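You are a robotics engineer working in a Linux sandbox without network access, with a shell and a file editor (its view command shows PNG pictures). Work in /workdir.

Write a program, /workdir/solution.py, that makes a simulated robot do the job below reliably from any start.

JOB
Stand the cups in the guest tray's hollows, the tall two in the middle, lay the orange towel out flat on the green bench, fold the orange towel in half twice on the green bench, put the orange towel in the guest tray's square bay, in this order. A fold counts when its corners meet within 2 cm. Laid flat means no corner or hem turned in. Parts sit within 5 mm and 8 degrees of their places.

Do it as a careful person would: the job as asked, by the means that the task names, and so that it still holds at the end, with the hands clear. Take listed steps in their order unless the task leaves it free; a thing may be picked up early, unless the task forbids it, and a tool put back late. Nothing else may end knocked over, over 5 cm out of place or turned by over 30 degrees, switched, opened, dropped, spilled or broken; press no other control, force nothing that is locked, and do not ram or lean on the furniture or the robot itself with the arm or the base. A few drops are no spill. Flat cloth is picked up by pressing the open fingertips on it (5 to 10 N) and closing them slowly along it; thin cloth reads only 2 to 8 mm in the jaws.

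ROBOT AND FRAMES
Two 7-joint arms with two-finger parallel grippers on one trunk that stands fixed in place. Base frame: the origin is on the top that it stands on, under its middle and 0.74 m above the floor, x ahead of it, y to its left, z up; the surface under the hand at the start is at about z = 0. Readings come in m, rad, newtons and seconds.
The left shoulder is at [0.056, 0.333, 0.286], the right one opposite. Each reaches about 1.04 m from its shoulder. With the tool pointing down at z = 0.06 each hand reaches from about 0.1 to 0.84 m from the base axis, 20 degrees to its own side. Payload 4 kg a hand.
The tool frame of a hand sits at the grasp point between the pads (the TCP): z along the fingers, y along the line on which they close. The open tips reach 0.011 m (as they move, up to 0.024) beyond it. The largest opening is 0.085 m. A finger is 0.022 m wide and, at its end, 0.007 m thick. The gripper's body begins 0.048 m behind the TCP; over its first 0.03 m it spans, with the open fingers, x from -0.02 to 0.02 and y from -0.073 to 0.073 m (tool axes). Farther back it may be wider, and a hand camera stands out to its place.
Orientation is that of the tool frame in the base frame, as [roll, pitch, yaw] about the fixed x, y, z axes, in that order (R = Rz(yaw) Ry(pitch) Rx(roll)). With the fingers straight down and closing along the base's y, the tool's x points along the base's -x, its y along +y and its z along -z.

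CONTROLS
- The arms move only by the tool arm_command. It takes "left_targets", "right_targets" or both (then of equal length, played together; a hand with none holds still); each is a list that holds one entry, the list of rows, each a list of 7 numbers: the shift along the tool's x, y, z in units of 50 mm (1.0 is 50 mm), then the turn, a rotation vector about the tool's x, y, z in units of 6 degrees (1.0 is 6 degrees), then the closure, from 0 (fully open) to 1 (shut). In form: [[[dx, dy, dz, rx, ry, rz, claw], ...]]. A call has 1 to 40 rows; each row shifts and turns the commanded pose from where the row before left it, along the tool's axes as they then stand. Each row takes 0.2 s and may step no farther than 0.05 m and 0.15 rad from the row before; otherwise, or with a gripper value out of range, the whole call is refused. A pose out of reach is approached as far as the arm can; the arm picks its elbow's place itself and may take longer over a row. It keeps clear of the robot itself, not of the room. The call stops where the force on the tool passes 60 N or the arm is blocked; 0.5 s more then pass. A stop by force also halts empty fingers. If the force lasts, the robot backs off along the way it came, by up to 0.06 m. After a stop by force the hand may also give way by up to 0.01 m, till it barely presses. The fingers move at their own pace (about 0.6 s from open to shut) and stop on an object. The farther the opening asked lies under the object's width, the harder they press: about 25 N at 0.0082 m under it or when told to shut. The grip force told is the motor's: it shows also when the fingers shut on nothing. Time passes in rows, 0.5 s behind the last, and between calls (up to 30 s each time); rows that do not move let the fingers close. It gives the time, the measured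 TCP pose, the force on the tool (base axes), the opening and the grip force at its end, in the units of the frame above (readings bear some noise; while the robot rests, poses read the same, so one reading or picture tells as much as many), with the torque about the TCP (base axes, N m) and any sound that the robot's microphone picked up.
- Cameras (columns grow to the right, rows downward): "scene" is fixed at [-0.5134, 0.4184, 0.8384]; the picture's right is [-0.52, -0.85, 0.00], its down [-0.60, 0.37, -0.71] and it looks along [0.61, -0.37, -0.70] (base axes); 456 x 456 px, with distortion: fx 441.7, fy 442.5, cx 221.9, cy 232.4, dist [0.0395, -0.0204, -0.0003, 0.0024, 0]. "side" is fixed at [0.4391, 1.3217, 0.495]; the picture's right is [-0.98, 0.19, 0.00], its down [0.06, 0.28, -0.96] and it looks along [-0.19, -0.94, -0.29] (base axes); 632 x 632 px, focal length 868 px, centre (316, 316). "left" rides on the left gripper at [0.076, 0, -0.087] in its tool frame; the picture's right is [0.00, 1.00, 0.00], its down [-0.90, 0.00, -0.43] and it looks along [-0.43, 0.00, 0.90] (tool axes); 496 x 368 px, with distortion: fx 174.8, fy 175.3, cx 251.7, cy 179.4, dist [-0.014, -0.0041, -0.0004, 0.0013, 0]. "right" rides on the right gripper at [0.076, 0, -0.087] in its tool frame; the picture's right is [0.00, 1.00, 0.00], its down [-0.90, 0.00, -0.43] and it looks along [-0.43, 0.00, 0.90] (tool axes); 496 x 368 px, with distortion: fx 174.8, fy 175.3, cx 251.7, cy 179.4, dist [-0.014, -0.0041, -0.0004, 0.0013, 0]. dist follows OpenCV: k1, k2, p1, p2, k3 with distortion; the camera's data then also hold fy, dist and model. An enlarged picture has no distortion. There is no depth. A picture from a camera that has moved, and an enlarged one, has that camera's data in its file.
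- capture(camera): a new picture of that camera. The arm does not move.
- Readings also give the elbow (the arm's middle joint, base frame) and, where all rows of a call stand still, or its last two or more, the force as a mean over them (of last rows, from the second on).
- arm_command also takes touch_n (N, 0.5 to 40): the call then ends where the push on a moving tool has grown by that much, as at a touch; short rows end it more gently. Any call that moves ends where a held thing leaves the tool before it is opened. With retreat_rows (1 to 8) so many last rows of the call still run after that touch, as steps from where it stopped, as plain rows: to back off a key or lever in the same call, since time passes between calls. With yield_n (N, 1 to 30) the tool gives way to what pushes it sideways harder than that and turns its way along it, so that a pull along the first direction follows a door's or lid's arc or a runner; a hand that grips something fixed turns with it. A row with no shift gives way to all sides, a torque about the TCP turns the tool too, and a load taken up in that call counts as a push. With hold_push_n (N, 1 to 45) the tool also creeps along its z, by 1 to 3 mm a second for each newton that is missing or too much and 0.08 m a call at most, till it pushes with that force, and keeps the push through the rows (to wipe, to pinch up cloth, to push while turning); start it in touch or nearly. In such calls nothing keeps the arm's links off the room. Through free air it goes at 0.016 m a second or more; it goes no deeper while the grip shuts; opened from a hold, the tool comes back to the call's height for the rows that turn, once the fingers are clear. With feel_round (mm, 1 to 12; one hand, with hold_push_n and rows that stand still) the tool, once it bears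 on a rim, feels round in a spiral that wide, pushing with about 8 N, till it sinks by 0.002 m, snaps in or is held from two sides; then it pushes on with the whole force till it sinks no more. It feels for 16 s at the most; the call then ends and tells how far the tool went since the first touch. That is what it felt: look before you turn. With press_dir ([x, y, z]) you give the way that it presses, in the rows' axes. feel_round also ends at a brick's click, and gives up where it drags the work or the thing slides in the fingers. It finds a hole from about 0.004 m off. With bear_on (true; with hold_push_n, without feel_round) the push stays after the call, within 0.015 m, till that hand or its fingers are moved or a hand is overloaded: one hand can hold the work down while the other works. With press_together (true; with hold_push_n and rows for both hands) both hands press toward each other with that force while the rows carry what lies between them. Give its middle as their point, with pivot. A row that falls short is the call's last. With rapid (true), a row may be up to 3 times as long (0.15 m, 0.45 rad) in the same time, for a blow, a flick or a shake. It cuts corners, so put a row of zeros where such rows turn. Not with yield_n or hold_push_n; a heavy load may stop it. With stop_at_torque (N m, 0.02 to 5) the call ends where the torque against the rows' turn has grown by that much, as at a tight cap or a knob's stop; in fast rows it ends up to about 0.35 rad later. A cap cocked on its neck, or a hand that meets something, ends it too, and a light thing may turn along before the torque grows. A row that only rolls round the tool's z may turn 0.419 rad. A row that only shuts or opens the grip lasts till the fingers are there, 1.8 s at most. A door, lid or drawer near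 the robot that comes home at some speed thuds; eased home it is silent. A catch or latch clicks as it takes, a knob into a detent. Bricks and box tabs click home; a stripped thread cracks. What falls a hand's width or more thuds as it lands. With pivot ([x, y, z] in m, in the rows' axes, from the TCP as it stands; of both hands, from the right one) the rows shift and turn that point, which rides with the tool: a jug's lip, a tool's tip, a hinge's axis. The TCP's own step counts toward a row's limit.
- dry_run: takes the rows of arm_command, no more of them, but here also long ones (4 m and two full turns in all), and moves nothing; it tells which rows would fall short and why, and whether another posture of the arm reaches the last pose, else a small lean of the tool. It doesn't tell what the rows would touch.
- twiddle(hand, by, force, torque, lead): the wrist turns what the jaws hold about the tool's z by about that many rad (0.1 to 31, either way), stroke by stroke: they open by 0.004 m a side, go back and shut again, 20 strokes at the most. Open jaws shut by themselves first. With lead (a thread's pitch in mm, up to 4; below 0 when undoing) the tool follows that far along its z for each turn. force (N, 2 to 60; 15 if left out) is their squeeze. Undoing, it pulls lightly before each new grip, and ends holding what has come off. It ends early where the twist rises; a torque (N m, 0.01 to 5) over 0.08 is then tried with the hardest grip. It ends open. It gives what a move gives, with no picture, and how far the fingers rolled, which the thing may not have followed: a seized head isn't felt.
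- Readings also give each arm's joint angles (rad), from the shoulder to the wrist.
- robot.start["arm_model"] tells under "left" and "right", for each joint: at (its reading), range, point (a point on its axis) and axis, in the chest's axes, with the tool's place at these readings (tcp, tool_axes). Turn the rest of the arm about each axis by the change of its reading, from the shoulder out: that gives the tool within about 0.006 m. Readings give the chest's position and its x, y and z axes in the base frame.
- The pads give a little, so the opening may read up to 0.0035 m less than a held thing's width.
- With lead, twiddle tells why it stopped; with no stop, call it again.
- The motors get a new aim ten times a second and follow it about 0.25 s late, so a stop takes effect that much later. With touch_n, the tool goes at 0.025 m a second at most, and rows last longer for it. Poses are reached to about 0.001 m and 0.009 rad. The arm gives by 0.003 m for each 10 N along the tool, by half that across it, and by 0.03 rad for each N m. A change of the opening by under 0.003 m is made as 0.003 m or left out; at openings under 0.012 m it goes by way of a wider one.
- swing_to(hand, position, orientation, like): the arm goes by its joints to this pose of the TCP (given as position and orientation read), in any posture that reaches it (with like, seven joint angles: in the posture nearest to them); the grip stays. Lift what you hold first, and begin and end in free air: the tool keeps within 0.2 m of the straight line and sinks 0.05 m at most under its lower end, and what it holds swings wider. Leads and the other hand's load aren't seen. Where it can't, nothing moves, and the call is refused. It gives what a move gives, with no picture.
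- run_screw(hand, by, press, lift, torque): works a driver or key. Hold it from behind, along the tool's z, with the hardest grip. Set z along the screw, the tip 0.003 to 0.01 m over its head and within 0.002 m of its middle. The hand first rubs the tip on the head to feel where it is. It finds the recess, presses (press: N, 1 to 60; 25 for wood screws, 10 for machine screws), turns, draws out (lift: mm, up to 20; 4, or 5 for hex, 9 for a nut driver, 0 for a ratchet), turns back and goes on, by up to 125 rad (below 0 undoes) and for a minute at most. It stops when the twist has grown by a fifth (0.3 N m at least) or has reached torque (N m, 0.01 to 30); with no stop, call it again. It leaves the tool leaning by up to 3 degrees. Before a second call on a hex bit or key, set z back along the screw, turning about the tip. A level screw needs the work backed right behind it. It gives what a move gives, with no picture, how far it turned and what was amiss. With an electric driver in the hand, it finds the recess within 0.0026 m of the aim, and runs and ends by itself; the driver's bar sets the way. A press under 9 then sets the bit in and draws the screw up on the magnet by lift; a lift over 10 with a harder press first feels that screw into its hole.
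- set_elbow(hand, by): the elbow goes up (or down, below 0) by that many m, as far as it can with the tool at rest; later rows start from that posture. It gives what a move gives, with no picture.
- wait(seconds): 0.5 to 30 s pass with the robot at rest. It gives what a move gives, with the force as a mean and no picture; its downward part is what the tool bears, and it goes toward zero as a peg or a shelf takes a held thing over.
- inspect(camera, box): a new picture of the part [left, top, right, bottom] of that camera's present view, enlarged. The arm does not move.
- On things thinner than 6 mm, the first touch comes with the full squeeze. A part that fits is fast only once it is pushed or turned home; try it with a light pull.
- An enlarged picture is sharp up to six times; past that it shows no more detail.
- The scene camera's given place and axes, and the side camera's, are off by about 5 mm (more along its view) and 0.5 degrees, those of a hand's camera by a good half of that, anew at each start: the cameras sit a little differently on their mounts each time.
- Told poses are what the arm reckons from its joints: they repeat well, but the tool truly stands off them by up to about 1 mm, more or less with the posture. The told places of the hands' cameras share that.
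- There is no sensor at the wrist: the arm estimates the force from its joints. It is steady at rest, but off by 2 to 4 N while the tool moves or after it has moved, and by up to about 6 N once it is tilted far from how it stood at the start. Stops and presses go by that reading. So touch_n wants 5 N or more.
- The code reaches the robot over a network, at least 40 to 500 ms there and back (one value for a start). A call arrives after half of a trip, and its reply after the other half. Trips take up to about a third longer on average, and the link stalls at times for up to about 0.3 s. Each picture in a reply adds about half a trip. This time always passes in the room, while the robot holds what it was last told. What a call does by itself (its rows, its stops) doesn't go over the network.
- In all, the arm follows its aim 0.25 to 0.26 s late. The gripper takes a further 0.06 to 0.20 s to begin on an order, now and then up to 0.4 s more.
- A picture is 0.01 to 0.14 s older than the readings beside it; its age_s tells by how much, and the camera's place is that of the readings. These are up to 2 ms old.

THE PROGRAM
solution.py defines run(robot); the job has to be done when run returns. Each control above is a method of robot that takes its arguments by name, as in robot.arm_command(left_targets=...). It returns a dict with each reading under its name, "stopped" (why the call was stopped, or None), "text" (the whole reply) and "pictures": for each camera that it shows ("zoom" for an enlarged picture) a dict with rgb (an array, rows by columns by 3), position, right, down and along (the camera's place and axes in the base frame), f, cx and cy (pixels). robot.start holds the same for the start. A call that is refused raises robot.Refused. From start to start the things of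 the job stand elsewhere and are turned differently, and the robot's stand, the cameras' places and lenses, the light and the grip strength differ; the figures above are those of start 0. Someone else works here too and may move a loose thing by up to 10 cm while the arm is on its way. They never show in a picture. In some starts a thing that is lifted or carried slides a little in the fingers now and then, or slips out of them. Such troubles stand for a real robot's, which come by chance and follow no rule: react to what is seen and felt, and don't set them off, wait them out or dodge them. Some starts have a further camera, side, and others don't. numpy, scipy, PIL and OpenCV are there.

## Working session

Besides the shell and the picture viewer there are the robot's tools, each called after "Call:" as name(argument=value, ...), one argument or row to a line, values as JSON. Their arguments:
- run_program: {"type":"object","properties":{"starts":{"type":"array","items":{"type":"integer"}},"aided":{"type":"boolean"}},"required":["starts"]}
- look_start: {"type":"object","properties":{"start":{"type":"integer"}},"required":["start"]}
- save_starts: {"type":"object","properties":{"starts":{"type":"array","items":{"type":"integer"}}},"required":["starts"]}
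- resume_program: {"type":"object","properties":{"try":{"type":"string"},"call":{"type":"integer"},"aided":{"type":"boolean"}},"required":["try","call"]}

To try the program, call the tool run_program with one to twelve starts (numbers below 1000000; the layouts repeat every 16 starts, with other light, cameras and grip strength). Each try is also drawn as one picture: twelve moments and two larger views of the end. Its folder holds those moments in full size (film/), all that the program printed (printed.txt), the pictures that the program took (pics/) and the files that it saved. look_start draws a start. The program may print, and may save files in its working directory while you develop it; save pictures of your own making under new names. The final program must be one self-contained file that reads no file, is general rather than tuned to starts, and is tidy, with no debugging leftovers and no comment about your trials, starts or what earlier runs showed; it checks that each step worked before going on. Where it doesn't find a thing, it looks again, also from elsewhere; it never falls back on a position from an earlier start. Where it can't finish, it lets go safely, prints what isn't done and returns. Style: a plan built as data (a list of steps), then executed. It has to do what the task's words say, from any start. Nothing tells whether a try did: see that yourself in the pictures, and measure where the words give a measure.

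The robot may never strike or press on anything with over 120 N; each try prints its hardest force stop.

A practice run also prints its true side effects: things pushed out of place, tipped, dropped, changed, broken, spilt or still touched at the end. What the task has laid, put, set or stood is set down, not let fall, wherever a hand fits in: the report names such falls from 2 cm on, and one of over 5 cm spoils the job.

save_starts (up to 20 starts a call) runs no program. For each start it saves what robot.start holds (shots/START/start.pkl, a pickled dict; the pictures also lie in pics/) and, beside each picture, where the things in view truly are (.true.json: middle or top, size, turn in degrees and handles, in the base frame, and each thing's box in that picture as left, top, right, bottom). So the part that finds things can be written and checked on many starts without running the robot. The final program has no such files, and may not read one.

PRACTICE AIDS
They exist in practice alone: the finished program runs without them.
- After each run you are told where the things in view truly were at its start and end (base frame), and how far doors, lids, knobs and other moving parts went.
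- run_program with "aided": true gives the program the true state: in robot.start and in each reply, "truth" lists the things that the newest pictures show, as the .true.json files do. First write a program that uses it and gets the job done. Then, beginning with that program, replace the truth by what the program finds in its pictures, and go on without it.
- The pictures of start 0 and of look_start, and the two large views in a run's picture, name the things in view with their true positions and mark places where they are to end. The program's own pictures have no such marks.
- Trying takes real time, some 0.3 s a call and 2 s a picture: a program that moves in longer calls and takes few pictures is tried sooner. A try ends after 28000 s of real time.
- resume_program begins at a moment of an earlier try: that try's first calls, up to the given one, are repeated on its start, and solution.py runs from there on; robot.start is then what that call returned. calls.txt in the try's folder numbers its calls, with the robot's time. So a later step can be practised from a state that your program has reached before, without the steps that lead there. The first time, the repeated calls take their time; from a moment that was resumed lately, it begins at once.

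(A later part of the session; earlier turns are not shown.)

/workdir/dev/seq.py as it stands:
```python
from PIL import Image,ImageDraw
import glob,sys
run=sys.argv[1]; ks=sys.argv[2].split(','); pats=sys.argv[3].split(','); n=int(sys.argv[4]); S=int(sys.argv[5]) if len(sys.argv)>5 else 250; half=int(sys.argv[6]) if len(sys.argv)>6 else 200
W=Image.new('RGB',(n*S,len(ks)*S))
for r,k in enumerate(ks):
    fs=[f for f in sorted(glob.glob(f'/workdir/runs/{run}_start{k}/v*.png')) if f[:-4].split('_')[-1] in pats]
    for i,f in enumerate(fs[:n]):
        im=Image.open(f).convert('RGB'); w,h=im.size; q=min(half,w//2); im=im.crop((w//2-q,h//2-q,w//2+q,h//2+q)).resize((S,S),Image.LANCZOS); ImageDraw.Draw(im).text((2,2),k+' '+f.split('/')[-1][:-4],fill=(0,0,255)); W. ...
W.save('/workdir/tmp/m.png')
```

Call:
run_program(
  starts=[0,1,4,5,6,7,8,11,12,13,14,15],
  aided=true,
)

```text
start 0: the program ran to its end; ended at 225 s after 70 calls; force stops 0; side effects: none; picture: runs/029_start0/film.png
truly, at the start (base frame, m): low tasting cup middle [0.213, 0.237, 0.014], turned -147.0 degrees; tall aroma cup middle [0.025, 0.18, 0.025], turned -79.0 degrees; tall aroma cup middle [0.1, 0.132, 0.025], turned 3.0 degrees; low tasting cup middle [0.183, 0.085, 0.014], turned -44.0 degrees; orange towel middle [0.408, -0.195, 0.019], its own corners [[0.423, -0.109, 0.002], [0.378, -0.175, 0.001], [0.329, -0.248, 0.001], [0.531, -0.185, 0.01]], 24% lying open; green bench top [0.345, -0.195, 0.0], turned -90.0 degrees; guest tray's square bay top [0.452, 0.23, 0.006], turned -90.0 degrees; guest tray middle [0.42, 0.23, 0.009], turned -90.0 degrees; red tape gun middle [0.254, 0.552, 0.029], turned 5.0 degrees
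truly, at the end (base frame, m): low tasting cup middle [0.213, 0.237, 0.014], turned -147.0 degrees; tall aroma cup middle [0.025, 0.18, 0.025], turned -79.0 degrees; tall aroma cup middle [0.1, 0.132, 0.025], turned 3.0 degrees; low tasting cup middle [0.183, 0.085, 0.014], turned -44.0 degrees; orange towel middle [0.433, -0.089, 0.002], its own corners [[0.29, -0.219, 0.001], [0.565, -0.226, 0.001], [0.567, 0.044, 0.001], [0.311, 0.035, 0.013]], 96% lying open; green bench top [0.345, -0.195, 0.0], turned -90.0 degrees; guest tray's square bay top [0.455, 0.254, 0.006], turned -82.0 degrees; folded teal t-shirt middle [0.33, -0.61, 0.031], turned -89.0 degrees; folded teal t-shirt middle [0.34, -0.606, 0.01], turned -91.0 degrees; teal t-shirt middle [0.629, -0.624, 0.032], its own corners (two of the hem, then the upper outer ends) [[0.611, -0.685, 0.007], [0.605, -0.625, 0.006], [0.609, -0.542, 0.006], [0.662, -0.693, 0.006]], the middle of its top edge [0.649, -0.57, 0.011], 22% lying open; bamboo basket middle [0.62, -0.63, 0.03], turned -90.0 degrees

start 1: the program ran to its end; ended at 414 s after 141 calls; force stops 0; side effects: none; picture: runs/029_start1/film.png
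truly, at the start (base frame, m): low tasting cup middle [0.133, 0.248, 0.014], turned -149.0 degrees; tall aroma cup middle [0.181, -0.034, 0.025], turned 55.0 degrees; tall aroma cup middle [0.242, 0.065, 0.025], turned -85.0 degrees; low tasting cup middle [0.092, 0.129, 0.014], turned 173.0 degrees; orange towel middle [0.336, -0.192, 0.019], its own corners [[0.345, -0.106, 0.002], [0.309, -0.172, 0.001], [0.254, -0.239, 0.002], [0.456, -0.179, 0.016]], 23% lying open; green bench top [0.345, -0.195, 0.0], turned -90.0 degrees; guest tray's square bay top [0.452, 0.23, 0.006], turned -90.0 degrees; guest tray middle [0.42, 0.23, 0.009], turned -90.0 degrees; red tape gun middle [0.254, 0.552, 0.029], turned 5.0 degrees
truly, at the end (base frame, m): low tasting cup middle [0.133, 0.248, 0.014], turned -149.0 degrees; tall aroma cup middle [0.181, -0.034, 0.025], turned 55.0 degrees; tall aroma cup middle [0.242, 0.067, 0.025], turned -85.0 degrees; low tasting cup middle [0.092, 0.129, 0.014], turned 173.0 degrees; orange towel middle [0.417, 0.023, 0.006], its own corners [[0.483, 0.108, 0.001], [0.487, -0.102, 0.001], [0.488, -0.103, 0.003], [0.484, 0.117, 0.001]], 43% lying open; green bench top [0.345, -0.195, 0.0], turned -90.0 degrees; guest tray's square bay top [0.461, 0.251, 0.006], turned -94.0 degrees; folded teal t-shirt middle [0.33, -0.61, 0.031], turned -89.0 degrees; folded teal t-shirt middle [0.34, -0.606, 0.01], turned -91.0 degrees; teal t-shirt middle [0.629, -0.624, 0.032], its own corners (two of the hem, then the upper outer ends) [[0.611, -0.685, 0.007], [0.605, -0.625, 0.006], [0.609, -0.542, 0.006], [0.662, -0.693, 0.006]], the middle of its top edge [0.649, -0.57, 0.011], 22% lying open; bamboo basket middle [0.62, -0.63, 0.03], turned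 -90.0 degrees; guest tray middle [0.429, 0.253, 0.009], turned -94.0 degrees
truly, parts that move: brown carton right top flap turns from 90 (shut) to 0 (open) degrees: -0 at the start, -0 to -0 on the way, -0 at the end; brown carton back top flap turns from 90 (shut) to 0 (open) degrees: 0 at the start, 0 to 0 on the way, 0 at the end; brown carton right wall turns from 90 (shut) to 0 (open) degrees: 2 at the start, 2 to 2 on the way, 2 at the end; brown carton back wall turns from 90 (shut) to 0 (open) degrees: 178 at the start, 178 to 178 on the way, 178 at the end

start 4: the program ran to its end; ended at 241 s after 100 calls; force stops 0; side effects: none; picture: runs/029_start4/film.png
truly, at the start (base frame, m): low tasting cup middle [0.155, 0.342, 0.014], turned 88.0 degrees; tall aroma cup middle [0.181, 0.006, 0.025], turned 109.0 degrees; tall aroma cup middle [0.198, 0.269, 0.025], turned -162.0 degrees; low tasting cup middle [0.084, 0.056, 0.014], turned 172.0 degrees; orange towel middle [0.407, -0.25, 0.018], its own corners [[0.402, -0.143, 0.001], [0.374, -0.229, 0.001], [0.336, -0.345, 0.019], [0.503, -0.209, 0.019]], 24% lying open; green bench top [0.345, -0.195, 0.0], turned -90.0 degrees; guest tray's square bay top [0.452, 0.23, 0.006], turned -90.0 degrees; guest tray middle [0.42, 0.23, 0.009], turned -90.0 degrees; red tape gun middle [0.253, 0.552, 0.029], turned 5.0 degrees
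truly, at the end (base frame, m): low tasting cup middle [0.155, 0.342, 0.014], turned 88.0 degrees; tall aroma cup middle [0.181, 0.006, 0.025], turned 109.0 degrees; tall aroma cup middle [0.198, 0.269, 0.025], turned -162.0 degrees; low tasting cup middle [0.084, 0.056, 0.014], turned 172.0 degrees; orange towel middle [0.408, -0.068, 0.004], its own corners [[0.477, 0.055, 0.002], [0.462, -0.208, 0.001], [0.469, -0.203, 0.006], [0.472, 0.059, 0.002]], 48% lying open; green bench top [0.345, -0.195, 0.0], turned -90.0 degrees; guest tray's square bay top [0.48, 0.236, 0.006], turned -104.0 degrees; folded teal t-shirt middle [0.33, -0.61, 0.031], turned -89.0 degrees; folded teal t-shirt middle [0.34, -0.606, 0.01], turned -91.0 degrees; teal t-shirt middle [0.629, -0.624, 0.032], its own corners (two of the hem, then the upper outer ends) [[0.611, -0.685, 0.007], [0.606, -0.625, 0.006], [0.609, -0.542, 0.006], [0.662, -0.693, 0.006]], the middle of its top edge [0.649, -0.57, 0.011], 22% lying open; bamboo basket middle [0.62, -0.63, 0.03], turned -90.0 degrees; guest tray middle [0.449, 0.244, 0.009], turned -104.0 degrees
truly, parts that move: brown carton right top flap turns from 90 (shut) to 0 (open) degrees: -0 at the start, -0 to -0 on the way, -0 at the end; brown carton back top flap turns from 90 (shut) to 0 (open) degrees: 0 at the start, 0 to 0 on the way, 0 at the end; brown carton right wall turns from 90 (shut) to 0 (open) degrees: 2 at the start, 2 to 2 on the way, 2 at the end; brown carton back wall turns from 90 (shut) to 0 (open) degrees: 178 at the start, 178 to 178 on the way, 178 at the end; brown carton back bottom flap turns from 90 (shut) to 0 (open) degrees: 0 at the start, 0 to 0 on the way, 0 at the end

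start 5: the program ran to its end; ended at 309 s after 108 calls; force stops 0; side effects: none; picture: runs/029_start5/film.png
truly, at the start (base frame, m): low tasting cup middle [0.167, 0.231, 0.014], turned -67.0 degrees; tall aroma cup middle [0.241, 0.295, 0.025], turned -156.0 degrees; tall aroma cup middle [0.087, 0.063, 0.025], turned 104.0 degrees; low tasting cup middle [0.18, 0.015, 0.014], turned -177.0 degrees; orange towel middle [0.436, -0.2, 0.017], its own corners [[0.408, -0.12, 0.002], [0.406, -0.193, 0.001], [0.377, -0.263, 0.002], [0.547, -0.145, 0.017]], 24% lying open; green bench top [0.345, -0.195, 0.0], turned -90.0 degrees; guest tray's square bay top [0.452, 0.23, 0.006], turned -90.0 degrees; guest tray middle [0.42, 0.23, 0.009], turned -90.0 degrees; red tape gun middle [0.253, 0.552, 0.029], turned 5.0 degrees
truly, at the end (base frame, m): low tasting cup middle [0.167, 0.231, 0.014], turned -67.0 degrees; tall aroma cup middle [0.241, 0.295, 0.025], turned -156.0 degrees; tall aroma cup middle [0.087, 0.063, 0.025], turned 104.0 degrees; low tasting cup middle [0.18, 0.015, 0.014], turned -177.0 degrees; orange towel middle [0.414, 0.04, 0.006], its own corners [[0.477, 0.144, 0.001], [0.473, -0.091, 0.002], [0.477, -0.086, 0.004], [0.45, 0.066, 0.009]], 44% lying open; green bench top [0.345, -0.195, 0.0], turned -90.0 degrees; guest tray's square bay top [0.45, 0.267, 0.006], turned -89.0 degrees; folded teal t-shirt middle [0.33, -0.61, 0.031], turned -89.0 degrees; folded teal t-shirt middle [0.34, -0.606, 0.01], turned -91.0 degrees; teal t-shirt middle [0.629, -0.624, 0.032], its own corners (two of the hem, then the upper outer ends) [[0.611, -0.685, 0.007], [0.606, -0.625, 0.006], [0.609, -0.542, 0.006], [0.662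, -0.693, 0.006]], the middle of its top edge [0.649, -0.57, 0.011], 22% lying open; bamboo basket middle [0.62, -0.63, 0.03], turned -90.0 degrees; guest tray middle [0.418, 0.266, 0.009], turned -89.0 degrees
truly, parts that move: brown carton right top flap turns from 90 (shut) to 0 (open) degrees: -0 at the start, -0 to -0 on the way, -0 at the end; brown carton back top flap turns from 90 (shut) to 0 (open) degrees: 0 at the start, 0 to 0 on the way, 0 at the end; brown carton right wall turns from 90 (shut) to 0 (open) degrees: 2 at the start, 2 to 2 on the way, 2 at the end; brown carton back wall turns from 90 (shut) to 0 (open) degrees: 178 at the start, 178 to 178 on the way, 178 at the end

start 6: the program ran to its end; ended at 280 s after 109 calls; force stops 0; side effects: none; picture: runs/029_start6/film.png
truly, at the start (base frame, m): low tasting cup middle [0.107, -0.014, 0.014], turned 161.0 degrees; tall aroma cup middle [0.186, 0.227, 0.025], turned 178.0 degrees; tall aroma cup middle [0.198, 0.129, 0.025], turned 159.0 degrees; low tasting cup middle [0.073, 0.232, 0.014], turned -43.0 degrees; orange towel middle [0.369, -0.172, 0.018], its own corners [[0.337, -0.09, 0.007], [0.342, -0.167, 0.001], [0.315, -0.268, 0.002], [0.453, -0.103, 0.011]], 24% lying open; green bench top [0.295, -0.195, 0.0], turned -90.0 degrees; guest tray's square bay top [0.402, 0.23, 0.006], turned -90.0 degrees; guest tray middle [0.37, 0.23, 0.009], turned -90.0 degrees
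truly, at the end (base frame, m): low tasting cup middle [0.107, -0.014, 0.014], turned 161.0 degrees; tall aroma cup middle [0.186, 0.227, 0.025], turned 178.0 degrees; tall aroma cup middle [0.198, 0.129, 0.025], turned 159.0 degrees; low tasting cup middle [0.073, 0.232, 0.014], turned -43.0 degrees; orange towel middle [0.422, -0.032, 0.006], its own corners [[0.476, 0.13, 0.001], [0.479, -0.145, 0.001], [0.458, -0.193, 0.005], [0.489, 0.076, 0.001]], 45% lying open; green bench top [0.295, -0.195, 0.0], turned -90.0 degrees; guest tray's square bay top [0.425, 0.242, 0.007], turned -101.0 degrees; folded teal t-shirt middle [0.28, -0.61, 0.031], turned -89.0 degrees; folded teal t-shirt middle [0.29, -0.606, 0.01], turned -91.0 degrees; teal t-shirt middle [0.579, -0.624, 0.032], its own corners (two of the hem, then the upper outer ends) [[0.561, -0.685, 0.007], [0.555, -0.625, 0.006], [0.559, -0.542, 0.006], [0.612, -0.693, 0.006]], the middle of its top edge [0.599, -0.57, 0.011], 22% lying open; bamboo basket middle [0.57, -0.63, 0.03], turned -90.0 degrees; guest tray middle [0.393, 0.248, 0.01], turned -101.0 degrees
truly, parts that move: brown carton right top flap turns from 90 (shut) to 0 (open) degrees: -0 at the start, -0 to -0 on the way, -0 at the end; brown carton back top flap turns from 90 (shut) to 0 (open) degrees: 0 at the start, 0 to 0 on the way, 0 at the end; brown carton right wall turns from 90 (shut) to 0 (open) degrees: 2 at the start, 2 to 2 on the way, 2 at the end; brown carton back wall turns from 90 (shut) to 0 (open) degrees: 178 at the start, 178 to 178 on the way, 178 at the end

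start 7: the program ran to its end; ended at 319 s after 121 calls; force stops 0; side effects: none; picture: runs/029_start7/film.png
truly, at the start (base frame, m): low tasting cup middle [0.118, 0.148, 0.014], turned 64.0 degrees; tall aroma cup middle [0.139, 0.065, 0.025], turned -74.0 degrees; tall aroma cup middle [0.193, 0.358, 0.025], turned 88.0 degrees; low tasting cup middle [0.233, 0.195, 0.014], turned 130.0 degrees; orange towel middle [0.408, -0.29, 0.015], its own corners [[0.433, -0.204, 0.003], [0.386, -0.268, 0.001], [0.307, -0.343, 0.002], [0.514, -0.266, 0.001]], 25% lying open; green bench top [0.345, -0.195, 0.0], turned -90.0 degrees; guest tray's square bay top [0.452, 0.23, 0.006], turned -90.0 degrees; guest tray middle [0.42, 0.23, 0.009], turned -90.0 degrees; red tape gun middle [0.253, 0.552, 0.029], turned 5.0 degrees
truly, at the end (base frame, m): low tasting cup middle [0.118, 0.148, 0.014], turned 64.0 degrees; tall aroma cup middle [0.139, 0.065, 0.025], turned -74.0 degrees; tall aroma cup middle [0.193, 0.358, 0.025], turned 88.0 degrees; low tasting cup middle [0.233, 0.195, 0.014], turned 130.0 degrees; orange towel middle [0.442, 0.011, 0.004], its own corners [[0.364, 0.127, 0.001], [0.387, -0.121, 0.005], [0.403, -0.136, 0.004], [0.361, 0.125, 0.002]], 47% lying open; green bench top [0.345, -0.195, 0.0], turned -90.0 degrees; guest tray's square bay top [0.454, 0.255, 0.006], turned -87.0 degrees; folded teal t-shirt middle [0.33, -0.61, 0.031], turned -89.0 degrees; folded teal t-shirt middle [0.34, -0.606, 0.01], turned -91.0 degrees; teal t-shirt middle [0.629, -0.624, 0.032], its own corners (two of the hem, then the upper outer ends) [[0.611, -0.685, 0.007], [0.606, -0.625, 0.006], [0.609, -0.542, 0.006], [0.662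, -0.693, 0.006]], the middle of its top edge [0.649, -0.57, 0.011], 22% lying open; bamboo basket middle [0.62, -0.63, 0.03], turned -90.0 degrees; guest tray middle [0.423, 0.253, 0.009], turned -87.0 degrees
truly, parts that move: brown carton right top flap turns from 90 (shut) to 0 (open) degrees: -0 at the start, -0 to -0 on the way, -0 at the end; brown carton back top flap turns from 90 (shut) to 0 (open) degrees: 0 at the start, 0 to 0 on the way, 0 at the end; brown carton right wall turns from 90 (shut) to 0 (open) degrees: 2 at the start, 2 to 2 on the way, 2 at the end; brown carton back wall turns from 90 (shut) to 0 (open) degrees: 178 at the start, 178 to 178 on the way, 178 at the end; brown carton right bottom flap turns from 90 (shut) to 0 (open) degrees: -0 at the start, -0 to -0 on the way, -0 at the end; brown carton back bottom flap turns from 90 (shut) to 0 (open) degrees: 0 at the start, 0 to 0 on the way, 0 at the end

start 8: the program ran to its end; ended at 275 s after 100 calls; force stops 0; side effects: none; picture: runs/029_start8/film.png
truly, at the start (base frame, m): low tasting cup middle [0.143, 0.087, 0.014], turned -16.0 degrees; tall aroma cup middle [0.12, 0.219, 0.025], turned -80.0 degrees; tall aroma cup middle [0.179, -0.005, 0.025], turned 155.0 degrees; low tasting cup middle [0.161, 0.307, 0.014], turned 129.0 degrees; orange towel middle [0.356, -0.185, 0.018], its own corners [[0.305, -0.062, 0.001], [0.328, -0.16, 0.001], [0.296, -0.224, 0.001], [0.478, -0.173, 0.006]], 25% lying open; green bench top [0.345, -0.195, 0.0], turned -90.0 degrees; guest tray's square bay top [0.452, 0.23, 0.006], turned -90.0 degrees; guest tray middle [0.42, 0.23, 0.009], turned -90.0 degrees; red tape gun middle [0.254, 0.552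, 0.029], turned 5.0 degrees
truly, at the end (base frame, m): low tasting cup middle [0.143, 0.087, 0.014], turned -16.0 degrees; tall aroma cup middle [0.12, 0.219, 0.025], turned -80.0 degrees; tall aroma cup middle [0.179, -0.005, 0.025], turned 155.0 degrees; low tasting cup middle [0.161, 0.307, 0.014], turned 129.0 degrees; orange towel middle [0.428, -0.053, 0.003], its own corners [[0.498, 0.078, 0.001], [0.483, -0.192, 0.01], [0.483, -0.192, 0.011], [0.497, 0.081, 0.001]], 50% lying open; green bench top [0.345, -0.195, 0.0], turned -90.0 degrees; guest tray's square bay top [0.45, 0.24, 0.006], turned -88.0 degrees; folded teal t-shirt middle [0.33, -0.61, 0.031], turned -89.0 degrees; folded teal t-shirt middle [0.34, -0.606, 0.01], turned -91.0 degrees; teal t-shirt middle [0.629, -0.624, 0.032], its own corners (two of the hem, then the upper outer ends) [[0.611, -0.685, 0.007], [0.605, -0.625, 0.006], [0.609, -0.542, 0.006], [0.662, -0.693, 0.006]], the middle of its top edge [0.649, -0.57, 0.011], 22% lying open; bamboo basket middle [0.62, -0.63, 0.03], turned -90.0 degrees
truly, parts that move: brown carton right top flap turns from 90 (shut) to 0 (open) degrees: -0 at the start, -0 to -0 on the way, -0 at the end; brown carton back top flap turns from 90 (shut) to 0 (open) degrees: 0 at the start, 0 to 0 on the way, 0 at the end; brown carton right wall turns from 90 (shut) to 0 (open) degrees: 2 at the start, 2 to 2 on the way, 2 at the end; brown carton back wall turns from 90 (shut) to 0 (open) degrees: 178 at the start, 178 to 178 on the way, 178 at the end

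start 11: the program ran to its end; ended at 285 s after 100 calls; force stops 0; side effects: none; picture: runs/029_start11/film.png
truly, at the start (base frame, m): low tasting cup middle [0.223, 0.268, 0.014], turned 44.0 degrees; tall aroma cup middle [0.183, 0.14, 0.025], turned 34.0 degrees; tall aroma cup middle [0.124, 0.246, 0.025], turned -144.0 degrees; low tasting cup middle [0.176, 0.352, 0.014], turned 161.0 degrees; orange towel middle [0.395, -0.206, 0.016], its own corners [[0.389, -0.121, 0.002], [0.363, -0.194, 0.001], [0.32, -0.302, 0.004], [0.495, -0.159, 0.002]], 25% lying open; green bench top [0.345, -0.145, 0.0], turned -90.0 degrees; guest tray's square bay top [0.452, 0.28, 0.006], turned -90.0 degrees; guest tray middle [0.42, 0.28, 0.009], turned -90.0 degrees; red tape gun middle [0.254, 0.602, 0.029], turned 5.0 degrees
truly, at the end (base frame, m): low tasting cup middle [0.223, 0.268, 0.014], turned 44.0 degrees; tall aroma cup middle [0.183, 0.14, 0.025], turned 34.0 degrees; tall aroma cup middle [0.124, 0.246, 0.025], turned -144.0 degrees; low tasting cup middle [0.176, 0.352, 0.014], turned 161.0 degrees; orange towel middle [0.41, 0.093, 0.007], its own corners [[0.477, 0.176, 0.001], [0.462, -0.04, 0.001], [0.47, -0.041, 0.006], [0.474, 0.182, 0.004]], 45% lying open; green bench top [0.345, -0.145, 0.0], turned -90.0 degrees; guest tray's square bay top [0.459, 0.312, 0.006], turned -92.0 degrees; folded teal t-shirt middle [0.33, -0.56, 0.031], turned -89.0 degrees; folded teal t-shirt middle [0.34, -0.556, 0.01], turned -91.0 degrees; teal t-shirt middle [0.629, -0.574, 0.032], its own corners (two of the hem, then the upper outer ends) [[0.611, -0.635, 0.007], [0.605, -0.575, 0.006], [0.609, -0.492, 0.006], [0.662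, -0.643, 0.006]], the middle of its top edge [0.649, -0.52, 0.011], 22% lying open; bamboo basket middle [0.62, -0.58, 0.03], turned -90.0 degrees; guest tray middle [0.427, 0.313, 0.009], turned -92.0 degrees
truly, parts that move: brown carton right top flap turns from 90 (shut) to 0 (open) degrees: -0 at the start, -0 to -0 on the way, -0 at the end; brown carton right wall turns from 90 (shut) to 0 (open) degrees: 2 at the start, 2 to 2 on the way, 2 at the end; brown carton back top flap turns from 90 (shut) to 0 (open) degrees: 0 at the start, 0 to 0 on the way, 0 at the end

start 12: the program ran to its end; ended at 340 s after 109 calls; force stops 0; side effects: none; picture: runs/029_start12/film.png
truly, at the start (base frame, m): low tasting cup middle [0.135, 0.227, 0.014], turned -33.0 degrees; tall aroma cup middle [0.118, 0.045, 0.025], turned -142.0 degrees; tall aroma cup middle [0.281, 0.069, 0.025], turned -12.0 degrees; low tasting cup middle [0.179, 0.119, 0.014], turned -95.0 degrees; orange towel middle [0.443, -0.153, 0.02], its own corners [[0.441, -0.059, 0.002], [0.41, -0.131, 0.001], [0.374, -0.216, 0.001], [0.563, -0.137, 0.011]], 23% lying open; green bench top [0.345, -0.195, 0.0], turned -90.0 degrees; guest tray's square bay top [0.452, 0.23, 0.006], turned -90.0 degrees; guest tray middle [0.42, 0.23, 0.009], turned -90.0 degrees; red tape gun middle [0.254, 0.552, 0.029], turned 5.0 degrees
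truly, at the end (base frame, m): low tasting cup middle [0.135, 0.227, 0.014], turned -33.0 degrees; tall aroma cup middle [0.118, 0.045, 0.025], turned -142.0 degrees; tall aroma cup middle [0.279, 0.088, 0.025], turned -25.0 degrees; low tasting cup middle [0.179, 0.119, 0.014], turned -95.0 degrees; orange towel middle [0.421, -0.108, 0.003], its own corners [[0.475, 0.021, 0.003], [0.492, -0.238, 0.004], [0.494, -0.235, 0.01], [0.475, 0.026, 0.004]], 49% lying open; green bench top [0.345, -0.195, 0.0], turned -90.0 degrees; guest tray's square bay top [0.452, 0.239, 0.006], turned -89.0 degrees; folded teal t-shirt middle [0.33, -0.61, 0.031], turned -89.0 degrees; folded teal t-shirt middle [0.34, -0.606, 0.01], turned -91.0 degrees; teal t-shirt middle [0.629, -0.624, 0.032], its own corners (two of the hem, then the upper outer ends) [[0.611, -0.685, 0.007], [0.605, -0.625, 0.006], [0.609, -0.542, 0.006], [0.662, -0.693, 0.006]], the middle of its top edge [0.649, -0.57, 0.011], 22% lying open; bamboo basket middle [0.62, -0.63, 0.03], turned -90.0 degrees
truly, parts that move: brown carton right top flap turns from 90 (shut) to 0 (open) degrees: -0 at the start, -0 to -0 on the way, -0 at the end; brown carton back top flap turns from 90 (shut) to 0 (open) degrees: 0 at the start, 0 to 0 on the way, 0 at the end; brown carton right wall turns from 90 (shut) to 0 (open) degrees: 2 at the start, 2 to 2 on the way, 2 at the end; brown carton back wall turns from 90 (shut) to 0 (open) degrees: 178 at the start, 178 to 178 on the way, 178 at the end

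start 13: the program ran to its end; ended at 300 s after 111 calls; force stops 0; side effects: none; picture: runs/029_start13/film.png
truly, at the start (base frame, m): low tasting cup middle [0.24, 0.276, 0.014], turned 13.0 degrees; tall aroma cup middle [0.108, 0.136, 0.025], turned 127.0 degrees; tall aroma cup middle [0.174, 0.03, 0.025], turned 34.0 degrees; low tasting cup middle [0.16, 0.224, 0.014], turned 24.0 degrees; orange towel middle [0.418, -0.179, 0.018], its own corners [[0.454, -0.099, 0.002], [0.402, -0.154, 0.001], [0.318, -0.194, 0.003], [0.532, -0.206, 0.01]], 22% lying open; green bench top [0.345, -0.195, 0.0], turned -90.0 degrees; guest tray's square bay top [0.452, 0.23, 0.006], turned -90.0 degrees; guest tray middle [0.42, 0.23, 0.009], turned -90.0 degrees; red tape gun middle [0.254, 0.552, 0.029], turned 5.0 degrees
truly, at the end (base frame, m): low tasting cup middle [0.24, 0.276, 0.014], turned 13.0 degrees; tall aroma cup middle [0.108, 0.136, 0.025], turned 127.0 degrees; tall aroma cup middle [0.174, 0.03, 0.025], turned 34.0 degrees; low tasting cup middle [0.16, 0.224, 0.014], turned 24.0 degrees; orange towel middle [0.415, 0.029, 0.005], its own corners [[0.466, 0.122, 0.001], [0.51, -0.077, 0.001], [0.486, -0.102, 0.001], [0.448, 0.136, 0.015]], 47% lying open; green bench top [0.345, -0.195, 0.0], turned -90.0 degrees; guest tray's square bay top [0.456, 0.259, 0.006], turned -94.0 degrees; folded teal t-shirt middle [0.33, -0.61, 0.031], turned -89.0 degrees; folded teal t-shirt middle [0.34, -0.606, 0.01], turned -91.0 degrees; teal t-shirt middle [0.629, -0.624, 0.032], its own corners (two of the hem, then the upper outer ends) [[0.611, -0.685, 0.007], [0.605, -0.625, 0.006], [0.609, -0.542, 0.006], [0.662, -0.693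, 0.006]], the middle of its top edge [0.649, -0.57, 0.011], 22% lying open; bamboo basket middle [0.62, -0.63, 0.03], turned -90.0 degrees; guest tray middle [0.424, 0.261, 0.009], turned -94.0 degrees
truly, parts that move: brown carton right top flap turns from 90 (shut) to 0 (open) degrees: -0 at the start, -0 to -0 on the way, -0 at the end; brown carton back top flap turns from 90 (shut) to 0 (open) degrees: 0 at the start, 0 to 0 on the way, 0 at the end; brown carton right wall turns from 90 (shut) to 0 (open) degrees: 2 at the start, 2 to 2 on the way, 2 at the end; brown carton back wall turns from 90 (shut) to 0 (open) degrees: 178 at the start, 178 to 178 on the way, 178 at the end; brown carton right bottom flap turns from 90 (shut) to 0 (open) degrees: -0 at the start, -0 to -0 on the way, -0 at the end; brown carton back bottom flap turns from 90 (shut) to 0 (open) degrees: 0 at the start, 0 to 0 on the way, 0 at the end

start 14: the program ran to its end; ended at 332 s after 112 calls; force stops 0; side effects: none; picture: runs/029_start14/film.png
truly, at the start (base frame, m): low tasting cup middle [0.164, 0.329, 0.014], turned 55.0 degrees; tall aroma cup middle [0.222, 0.184, 0.025], turned 141.0 degrees; tall aroma cup middle [0.168, 0.004, 0.025], turned -2.0 degrees; low tasting cup middle [0.08, 0.18, 0.014], turned -170.0 degrees; orange towel middle [0.441, -0.165, 0.018], its own corners [[0.443, -0.073, 0.003], [0.412, -0.139, 0.001], [0.368, -0.224, 0.004], [0.56, -0.156, 0.016]], 24% lying open; green bench top [0.345, -0.195, 0.0], turned -90.0 degrees; guest tray's square bay top [0.452, 0.23, 0.006], turned -90.0 degrees; guest tray middle [0.42, 0.23, 0.009], turned -90.0 degrees; red tape gun middle [0.253, 0.552, 0.029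], turned 5.0 degrees
truly, at the end (base frame, m): low tasting cup middle [0.164, 0.329, 0.014], turned 55.0 degrees; tall aroma cup middle [0.222, 0.184, 0.025], turned 141.0 degrees; tall aroma cup middle [0.168, 0.004, 0.025], turned -2.0 degrees; low tasting cup middle [0.08, 0.18, 0.014], turned -170.0 degrees; orange towel middle [0.421, -0.04, 0.003], its own corners [[0.484, 0.093, 0.001], [0.484, -0.175, 0.001], [0.489, -0.17, 0.004], [0.483, 0.098, 0.002]], 50% lying open; green bench top [0.345, -0.195, 0.0], turned -90.0 degrees; guest tray's square bay top [0.449, 0.251, 0.006], turned -87.0 degrees; folded teal t-shirt middle [0.33, -0.61, 0.031], turned -89.0 degrees; folded teal t-shirt middle [0.34, -0.606, 0.01], turned -91.0 degrees; teal t-shirt middle [0.629, -0.624, 0.032], its own corners (two of the hem, then the upper outer ends) [[0.611, -0.685, 0.007], [0.606, -0.625, 0.006], [0.609, -0.542, 0.006], [0.662, -0.693, 0.006]], the middle of its top edge [0.649, -0.57, 0.011], 22% lying open; bamboo basket middle [0.62, -0.63, 0.03], turned -90.0 degrees
truly, parts that move: brown carton right top flap turns from 90 (shut) to 0 (open) degrees: -0 at the start, -0 to -0 on the way, -0 at the end; brown carton back top flap turns from 90 (shut) to 0 (open) degrees: 0 at the start, 0 to 0 on the way, 0 at the end; brown carton right wall turns from 90 (shut) to 0 (open) degrees: 2 at the start, 2 to 2 on the way, 2 at the end; brown carton back wall turns from 90 (shut) to 0 (open) degrees: 178 at the start, 178 to 178 on the way, 178 at the end

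start 15: the program ran to its end; ended at 303 s after 109 calls; force stops 0; side effects: none; picture: runs/029_start15/film.png
truly, at the start (base frame, m): low tasting cup middle [0.245, 0.298, 0.014], turned 175.0 degrees; tall aroma cup middle [0.085, 0.063, 0.025], turned -29.0 degrees; tall aroma cup middle [0.151, 0.117, 0.025], turned -134.0 degrees; low tasting cup middle [0.176, 0.314, 0.014], turned 89.0 degrees; orange towel middle [0.383, -0.254, 0.018], its own corners [[0.402, -0.169, 0.003], [0.361, -0.23, 0.001], [0.295, -0.314, 0.004], [0.503, -0.266, 0.013]], 23% lying open; green bench top [0.345, -0.195, 0.0], turned -90.0 degrees; guest tray's square bay top [0.452, 0.23, 0.006], turned -90.0 degrees; guest tray middle [0.42, 0.23, 0.009], turned -90.0 degrees; red tape gun middle [0.254, 0.552, 0.029], turned 5.0 degrees; leaflet middle [0.604, 0.775, 0.133], turned -90.0 degrees
truly, at the end (base frame, m): low tasting cup middle [0.245, 0.298, 0.014], turned 175.0 degrees; tall aroma cup middle [0.085, 0.063, 0.025], turned -29.0 degrees; tall aroma cup middle [0.151, 0.117, 0.025], turned -134.0 degrees; low tasting cup middle [0.176, 0.314, 0.014], turned 89.0 degrees; orange towel middle [0.4, 0.039, 0.005], its own corners [[0.459, 0.145, 0.004], [0.47, -0.089, 0.001], [0.465, -0.084, 0.014], [0.456, 0.143, 0.018]], 45% lying open; green bench top [0.345, -0.195, 0.0], turned -90.0 degrees; guest tray's square bay top [0.45, 0.268, 0.006], turned -89.0 degrees; folded teal t-shirt middle [0.33, -0.61, 0.031], turned -89.0 degrees; folded teal t-shirt middle [0.34, -0.606, 0.01], turned -91.0 degrees; teal t-shirt middle [0.629, -0.624, 0.032], its own corners (two of the hem, then the upper outer ends) [[0.611, -0.685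, 0.007], [0.605, -0.625, 0.006], [0.609, -0.542, 0.006], [0.662, -0.693, 0.006]], the middle of its top edge [0.649, -0.57, 0.011], 22% lying open; bamboo basket middle [0.62, -0.63, 0.03], turned -90.0 degrees; guest tray middle [0.418, 0.267, 0.009], turned -89.0 degrees
truly, parts that move: brown carton right top flap turns from 90 (shut) to 0 (open) degrees: -0 at the start, -0 to -0 on the way, -0 at the end; brown carton back top flap turns from 90 (shut) to 0 (open) degrees: 0 at the start, 0 to 0 on the way, 0 at the end; brown carton back wall turns from 90 (shut) to 0 (open) degrees: 178 at the start, 178 to 178 on the way, 178 at the end; brown carton right bottom flap turns from 90 (shut) to 0 (open) degrees: -0 at the start, -0 to -0 on the way, -0 at the end; brown carton back bottom flap turns from 90 (shut) to 0 (open) degrees: 0 at the start, 0 to 0 on the way, 0 at the end
```

```bash
cd /workdir; python3 dev/sum10.py 029 | sed 's/ x=[0-9]*//g; s/H[0-9.]* VAR/|/g'; grep -h ^VAR runs/029_start*/log.txt | awk '{a[$2]=a[$2]" "$5"("$3$4")"} END{for(k in a) print k":"a[k]}' | sort
```

```text
0: A175(L22,c43,0.24) e H3.5/0.0 A202(L46,c41,0.28) e H2.3/3.5 A534(L176,c15,0.71) e H2.3/2.3 A732(L257,c9,0.97) free H2.0 A725(L249,c21,0.95) free H2.0 A7(L246,c75,0.9) e H2.3/2.3 A724(L250,c15,0.96)
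1: A17(L43,c14,0.23) e H3.7/2.2 A557(L207,c11,0.73) e H0.4/2.2 A582(L197,c18,0.76) E H2.2/3.0 A699(L241,c14,0.9) E H2.2/2.2 A746(L259,c6,0.97) E H2.2/2.2 A72(L253,c6,0.93) E H3.0/2.2 A757(L266,c6,0.98) 
     H2.2/2.2 1=8(z16) [133,280,137,279][5,1,2,5] 
     | 36r l 0.5 3.3 | 50r r 0.5 1.9 1=6(z19) [280,135,280,136][1,3,7,4] | 66r l 0.25 3.7 | 24r r 0.25 0.0 1=9(z30) [138,263,137,232][16,4,2,2] | 50light l 0.75 15.2 | 36 r 0.75 0.0 1=9(z28) [260,138,234,136][5,3,6,6]
4: A18(L62,c45,0.24) e H3.2/2.4 A579(L207,c32,0.75) E H2.4/2.4 A749(L265,c6,0.99) 
     H2.4/2.4 1=9(z12) [276,136,274,138][2,1,7,2] 
     | 24r l 0.5 1.9 | 50light r 0.5 2.4 1=13(z13) [278,136,271,137][4,2,2,3] | 36 l 0.25 4.0 | 36r r 0.25 0.0 1=11(z19) [287,138,257,138][5,2,1,11] | 50r l 0.75 13.2 | 66r r 0.75 4.0 1=10(z18) [266,137,260,137][2,4,2,5]
5: A173(L45,c11,0.24) e H3.2/0.0 A19(L34,c12,0.27) e H8.4/2.1 A546(L190,c9,0.72) E H2.7/2.3 A733(L261,c8,0.96) 
     H2.3/2.3 1=5(z16) [275,136,275,134][1,8,9,2] 
     | 50light l 0.5 3.2 | 36 r 0.5 0.0 1=16(z18) [135,264,134,259][5,1,6,6] | 36r l 0.25 2.1 | 50r r 0.25 1.7 1=14(z22) [137,264,133,262][3,2,4,3] | 66r l 0.75 4.8 | 24r r 0.75 0.0 1=83(z41) [252,136,226,136][3,4,1,11]
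6: A164(L62,c11,0.24) e H3.6/2.4 A573(L202,c21,0.76) E H2.4/2.0 A725(L258,c10,0.97) free H1.2 A732(L262,c6,0.98) 
     H2.4/2.0 1=6(z13) [274,135,272,135][1,2,4,1] 
     | 36 l 0.5 9.5 | 36r r 0.5 1.2 1=9(z12) [276,135,272,135][3,0,1,3] | 50r l 0.25 4.1 | 66r r 0.25 2.0 1=20(z17) [138,286,137,248][9,5,1,5] | 24r l 0.75 12.8 | 50light r 0.75 2.4 1=56(z29) [289,141,308,86][14,16,21,1]
7: A187(L56,c19,0.25) e H4.8/2.0 A557(L170,c32,0.72) E H2.4/2.4 A737(L256,c7,0.96) E H2.4/1.6 A725(L256,c10,0.95) free H2.4 A754(L265,c6,0.98) 
     H2.0/2.4 1=13(z15) [139,279,140,278][4,9,1,2] 
     | 36r l 0.5 3.2 | 50r r 0.5 0.0 1=16(z17) [140,264,139,280][1,11,2,12] | 66r l 0.25 0.0 | 24r r 0.25 0.0 1=22(z26) [139,269,140,243][3,14,3,3] | 50light l 0.75 2.8 | 36 r 0.75 0.0 1=22(z27) [136,262,140,256][1,13,2,5]
8: A182(L14,c8,0.25) e H2.7/6.2 A568(L194,c12,0.75) E H2.3/2.7 A731(L262,c9,0.97) 
     H2.3/2.3 1=9(z14) [136,268,133,276][1,1,1,7] 
     | 50r l 0.5 3.1 | 66r r 0.5 2.3 1=9(z19) [137,268,135,269][4,3,3,7] | 24r l 0.25 0.0 | 50light r 0.25 4.3 1=16(z16) [135,278,135,266][2,7,5,4] | 36 l 0.75 4.7 | 36r r 0.75 1.2 1=3(z12) [264,135,270,137][3,1,7,1]
11: A182(L50,c27,0.25) e H3.6/2.3 A561(L213,c15,0.73) E H2.3/2.9 A754(L268,c8,0.97) 
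     H2.3/2.3 1=9(z15) [135,276,139,283][3,2,4,7] 
     | 50light l 0.5 3.2 | 36 r 0.5 0.0 1=9(z18) [136,263,138,268][1,0,2,3] | 36r l 0.25 0.0 | 50r r 0.25 1.2 1=10(z24) [139,267,138,254][15,1,3,6] | 66r l 0.75 15.6 | 24r r 0.75 0.0 1=9(z36) [278,140,226,141][3,2,4,13]
12: A169(L22,c21,0.23) e H3.3/0.0 A205(L12,c16,0.29) e H7.7/2.4 A614(L213,c17,0.8) E H2.4/2.4 A749(L266,c8,0.99) 
     H2.4/2.4 1=8(z12) [139,274,137,279][1,0,4,7] 
     | 36 l 0.5 4.4 | 36r r 0.5 0.0 1=12(z16) [139,272,137,277][2,2,3,3] | 50r l 0.25 4.0 | 66r r 0.25 2.0 1=7(z19) [139,281,137,259][5,3,1,2] | 24r l 0.75 8.8 | 50light r 0.75 5.5 1=7(z17) [138,270,137,264][4,3,3,0]
13: A159(L0,c21,0.22) e H3.7/2.2 A596(L223,c24,0.79) E H2.2/2.2 A707(L253,c8,0.95) E H2.2/3.0 A729(L263,c6,0.97) 
     H2.2/2.2 1=31(z14) [135,273,138,292][4,1,18,5] 
     | 36r l 0.5 3.3 | 50r r 0.5 1.5 1=34(z22) [135,271,141,289][5,3,23,6] | 66r l 0.25 4.1 | 24r r 0.25 0.0 1=35(z29) [133,260,142,260][14,4,21,2] | 50light l 0.75 3.7 | 36 r 0.75 0.0 1=35(z27) [135,261,146,237][12,3,23,5]
14: A173(L32,c18,0.24) e H2.7/2.1 A623(L224,c12,0.79) E H2.1/2.4 A729(L260,c8,0.94) e H2.4/2.4 A758(L266,c6,0.98) 
     H2.4/2.4 1=10(z15) [279,135,279,139][1,4,7,1] 
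     | 50r l 0.5 3.9 | 66r r 0.5 2.1 1=13(z19) [140,278,134,273][4,2,3,7] | 24r l 0.25 0.0 | 50light r 0.25 4.5 1=9(z14) [138,284,136,266][1,8,2,5] | 36 l 0.75 3.6 | 36r r 0.75 0.0 1=8(z12) [140,277,136,268][2,6,1,6]
15: A174(L59,c44,0.23) e H3.2/1.9 A587(L212,c20,0.77) E H2.4/2.4 A748(L265,c10,0.97) free H1.6 A753(L264,c7,0.98) 
     H2.4/2.4 1=12(z12) [139,277,135,277][2,1,4,5] 
     | 66r l 0.5 4.0 | 24r r 0.5 0.0 1=12(z27) [140,251,136,266][3,2,3,6] | 50light l 0.25 30.4 | 36 r 0.25 0.0 1=11(z32) [139,244,138,242][12,3,3,3] | 36r l 0.75 25.3 | 50r r 0.75 1.9 1=15(z37) [136,251,137,255][6,5,3,14]
24r: 0.0(r0.25) 0.0(r0.75) 8.8(l0.75) 0.0(r0.25) 0.0(l0.25) 0.0(r0.5) 1.9(l0.5) 0.0(r0.75) 12.8(l0.75) 0.0(r0.25) 0.0(l0.25)
36: 0.0(r0.75) 0.0(r0.5) 4.4(l0.5) 0.0(r0.75) 3.6(l0.75) 0.0(r0.25) 4.0(l0.25) 0.0(r0.5) 9.5(l0.5) 0.0(r0.75) 4.7(l0.75)
36r: 3.3(l0.5) 0.0(l0.25) 0.0(r0.5) 3.3(l0.5) 0.0(r0.75) 25.3(l0.75) 0.0(r0.25) 2.1(l0.25) 1.2(r0.5) 3.2(l0.5) 1.2(r0.75)
50light: 15.2(l0.75) 3.2(l0.5) 5.5(r0.75) 3.7(l0.75) 4.5(r0.25) 30.4(l0.25) 2.4(r0.5) 3.2(l0.5) 2.4(r0.75) 2.8(l0.75) 4.3(r0.25)
50r: 1.9(r0.5) 1.2(r0.25) 4.0(l0.25) 1.5(r0.5) 3.9(l0.5) 1.9(r0.75) 13.2(l0.75) 1.7(r0.25) 4.1(l0.25) 0.0(r0.5) 3.1(l0.5)
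66r: 3.7(l0.25) 15.6(l0.75) 2.0(r0.25) 4.1(l0.25) 2.1(r0.5) 4.0(l0.5) 4.0(r0.75) 4.8(l0.75) 2.0(r0.25) 0.0(l0.25) 2.3(r0.5)
```

```bash
cd /workdir; python3 dev/seq.py 029 0,1,7,13,14,6 s,fold1 7 260 180; grep -A0 "TOWEL\|GAPS" runs/029_start13/log.txt | sed -n 14,22p
```

```text
--
TOWEL released [[0.257, 0.055, 0.003], [0.252, -0.215, 0.001], [0.511, -0.226, 0.002], [0.509, 0.042, 0.011]] 0.95 0.016
--
TOWEL s [[0.257, 0.055, 0.003], [0.252, -0.215, 0.001], [0.511, -0.226, 0.002], [0.509, 0.042, 0.011]] 0.95 0.016
--
TOWEL pinched [[0.256, 0.016, 0.012], [0.252, -0.177, 0.01], [0.513, -0.227, 0.002], [0.51, 0.042, 0.011]] 0.87 0.037
--
TOWEL hang [[0.581, 0.021, 0.292], [0.578, -0.179, 0.29], [0.634, -0.222, 0.081], [0.636, 0.045, 0.084]] 0.24 0.317
--
```

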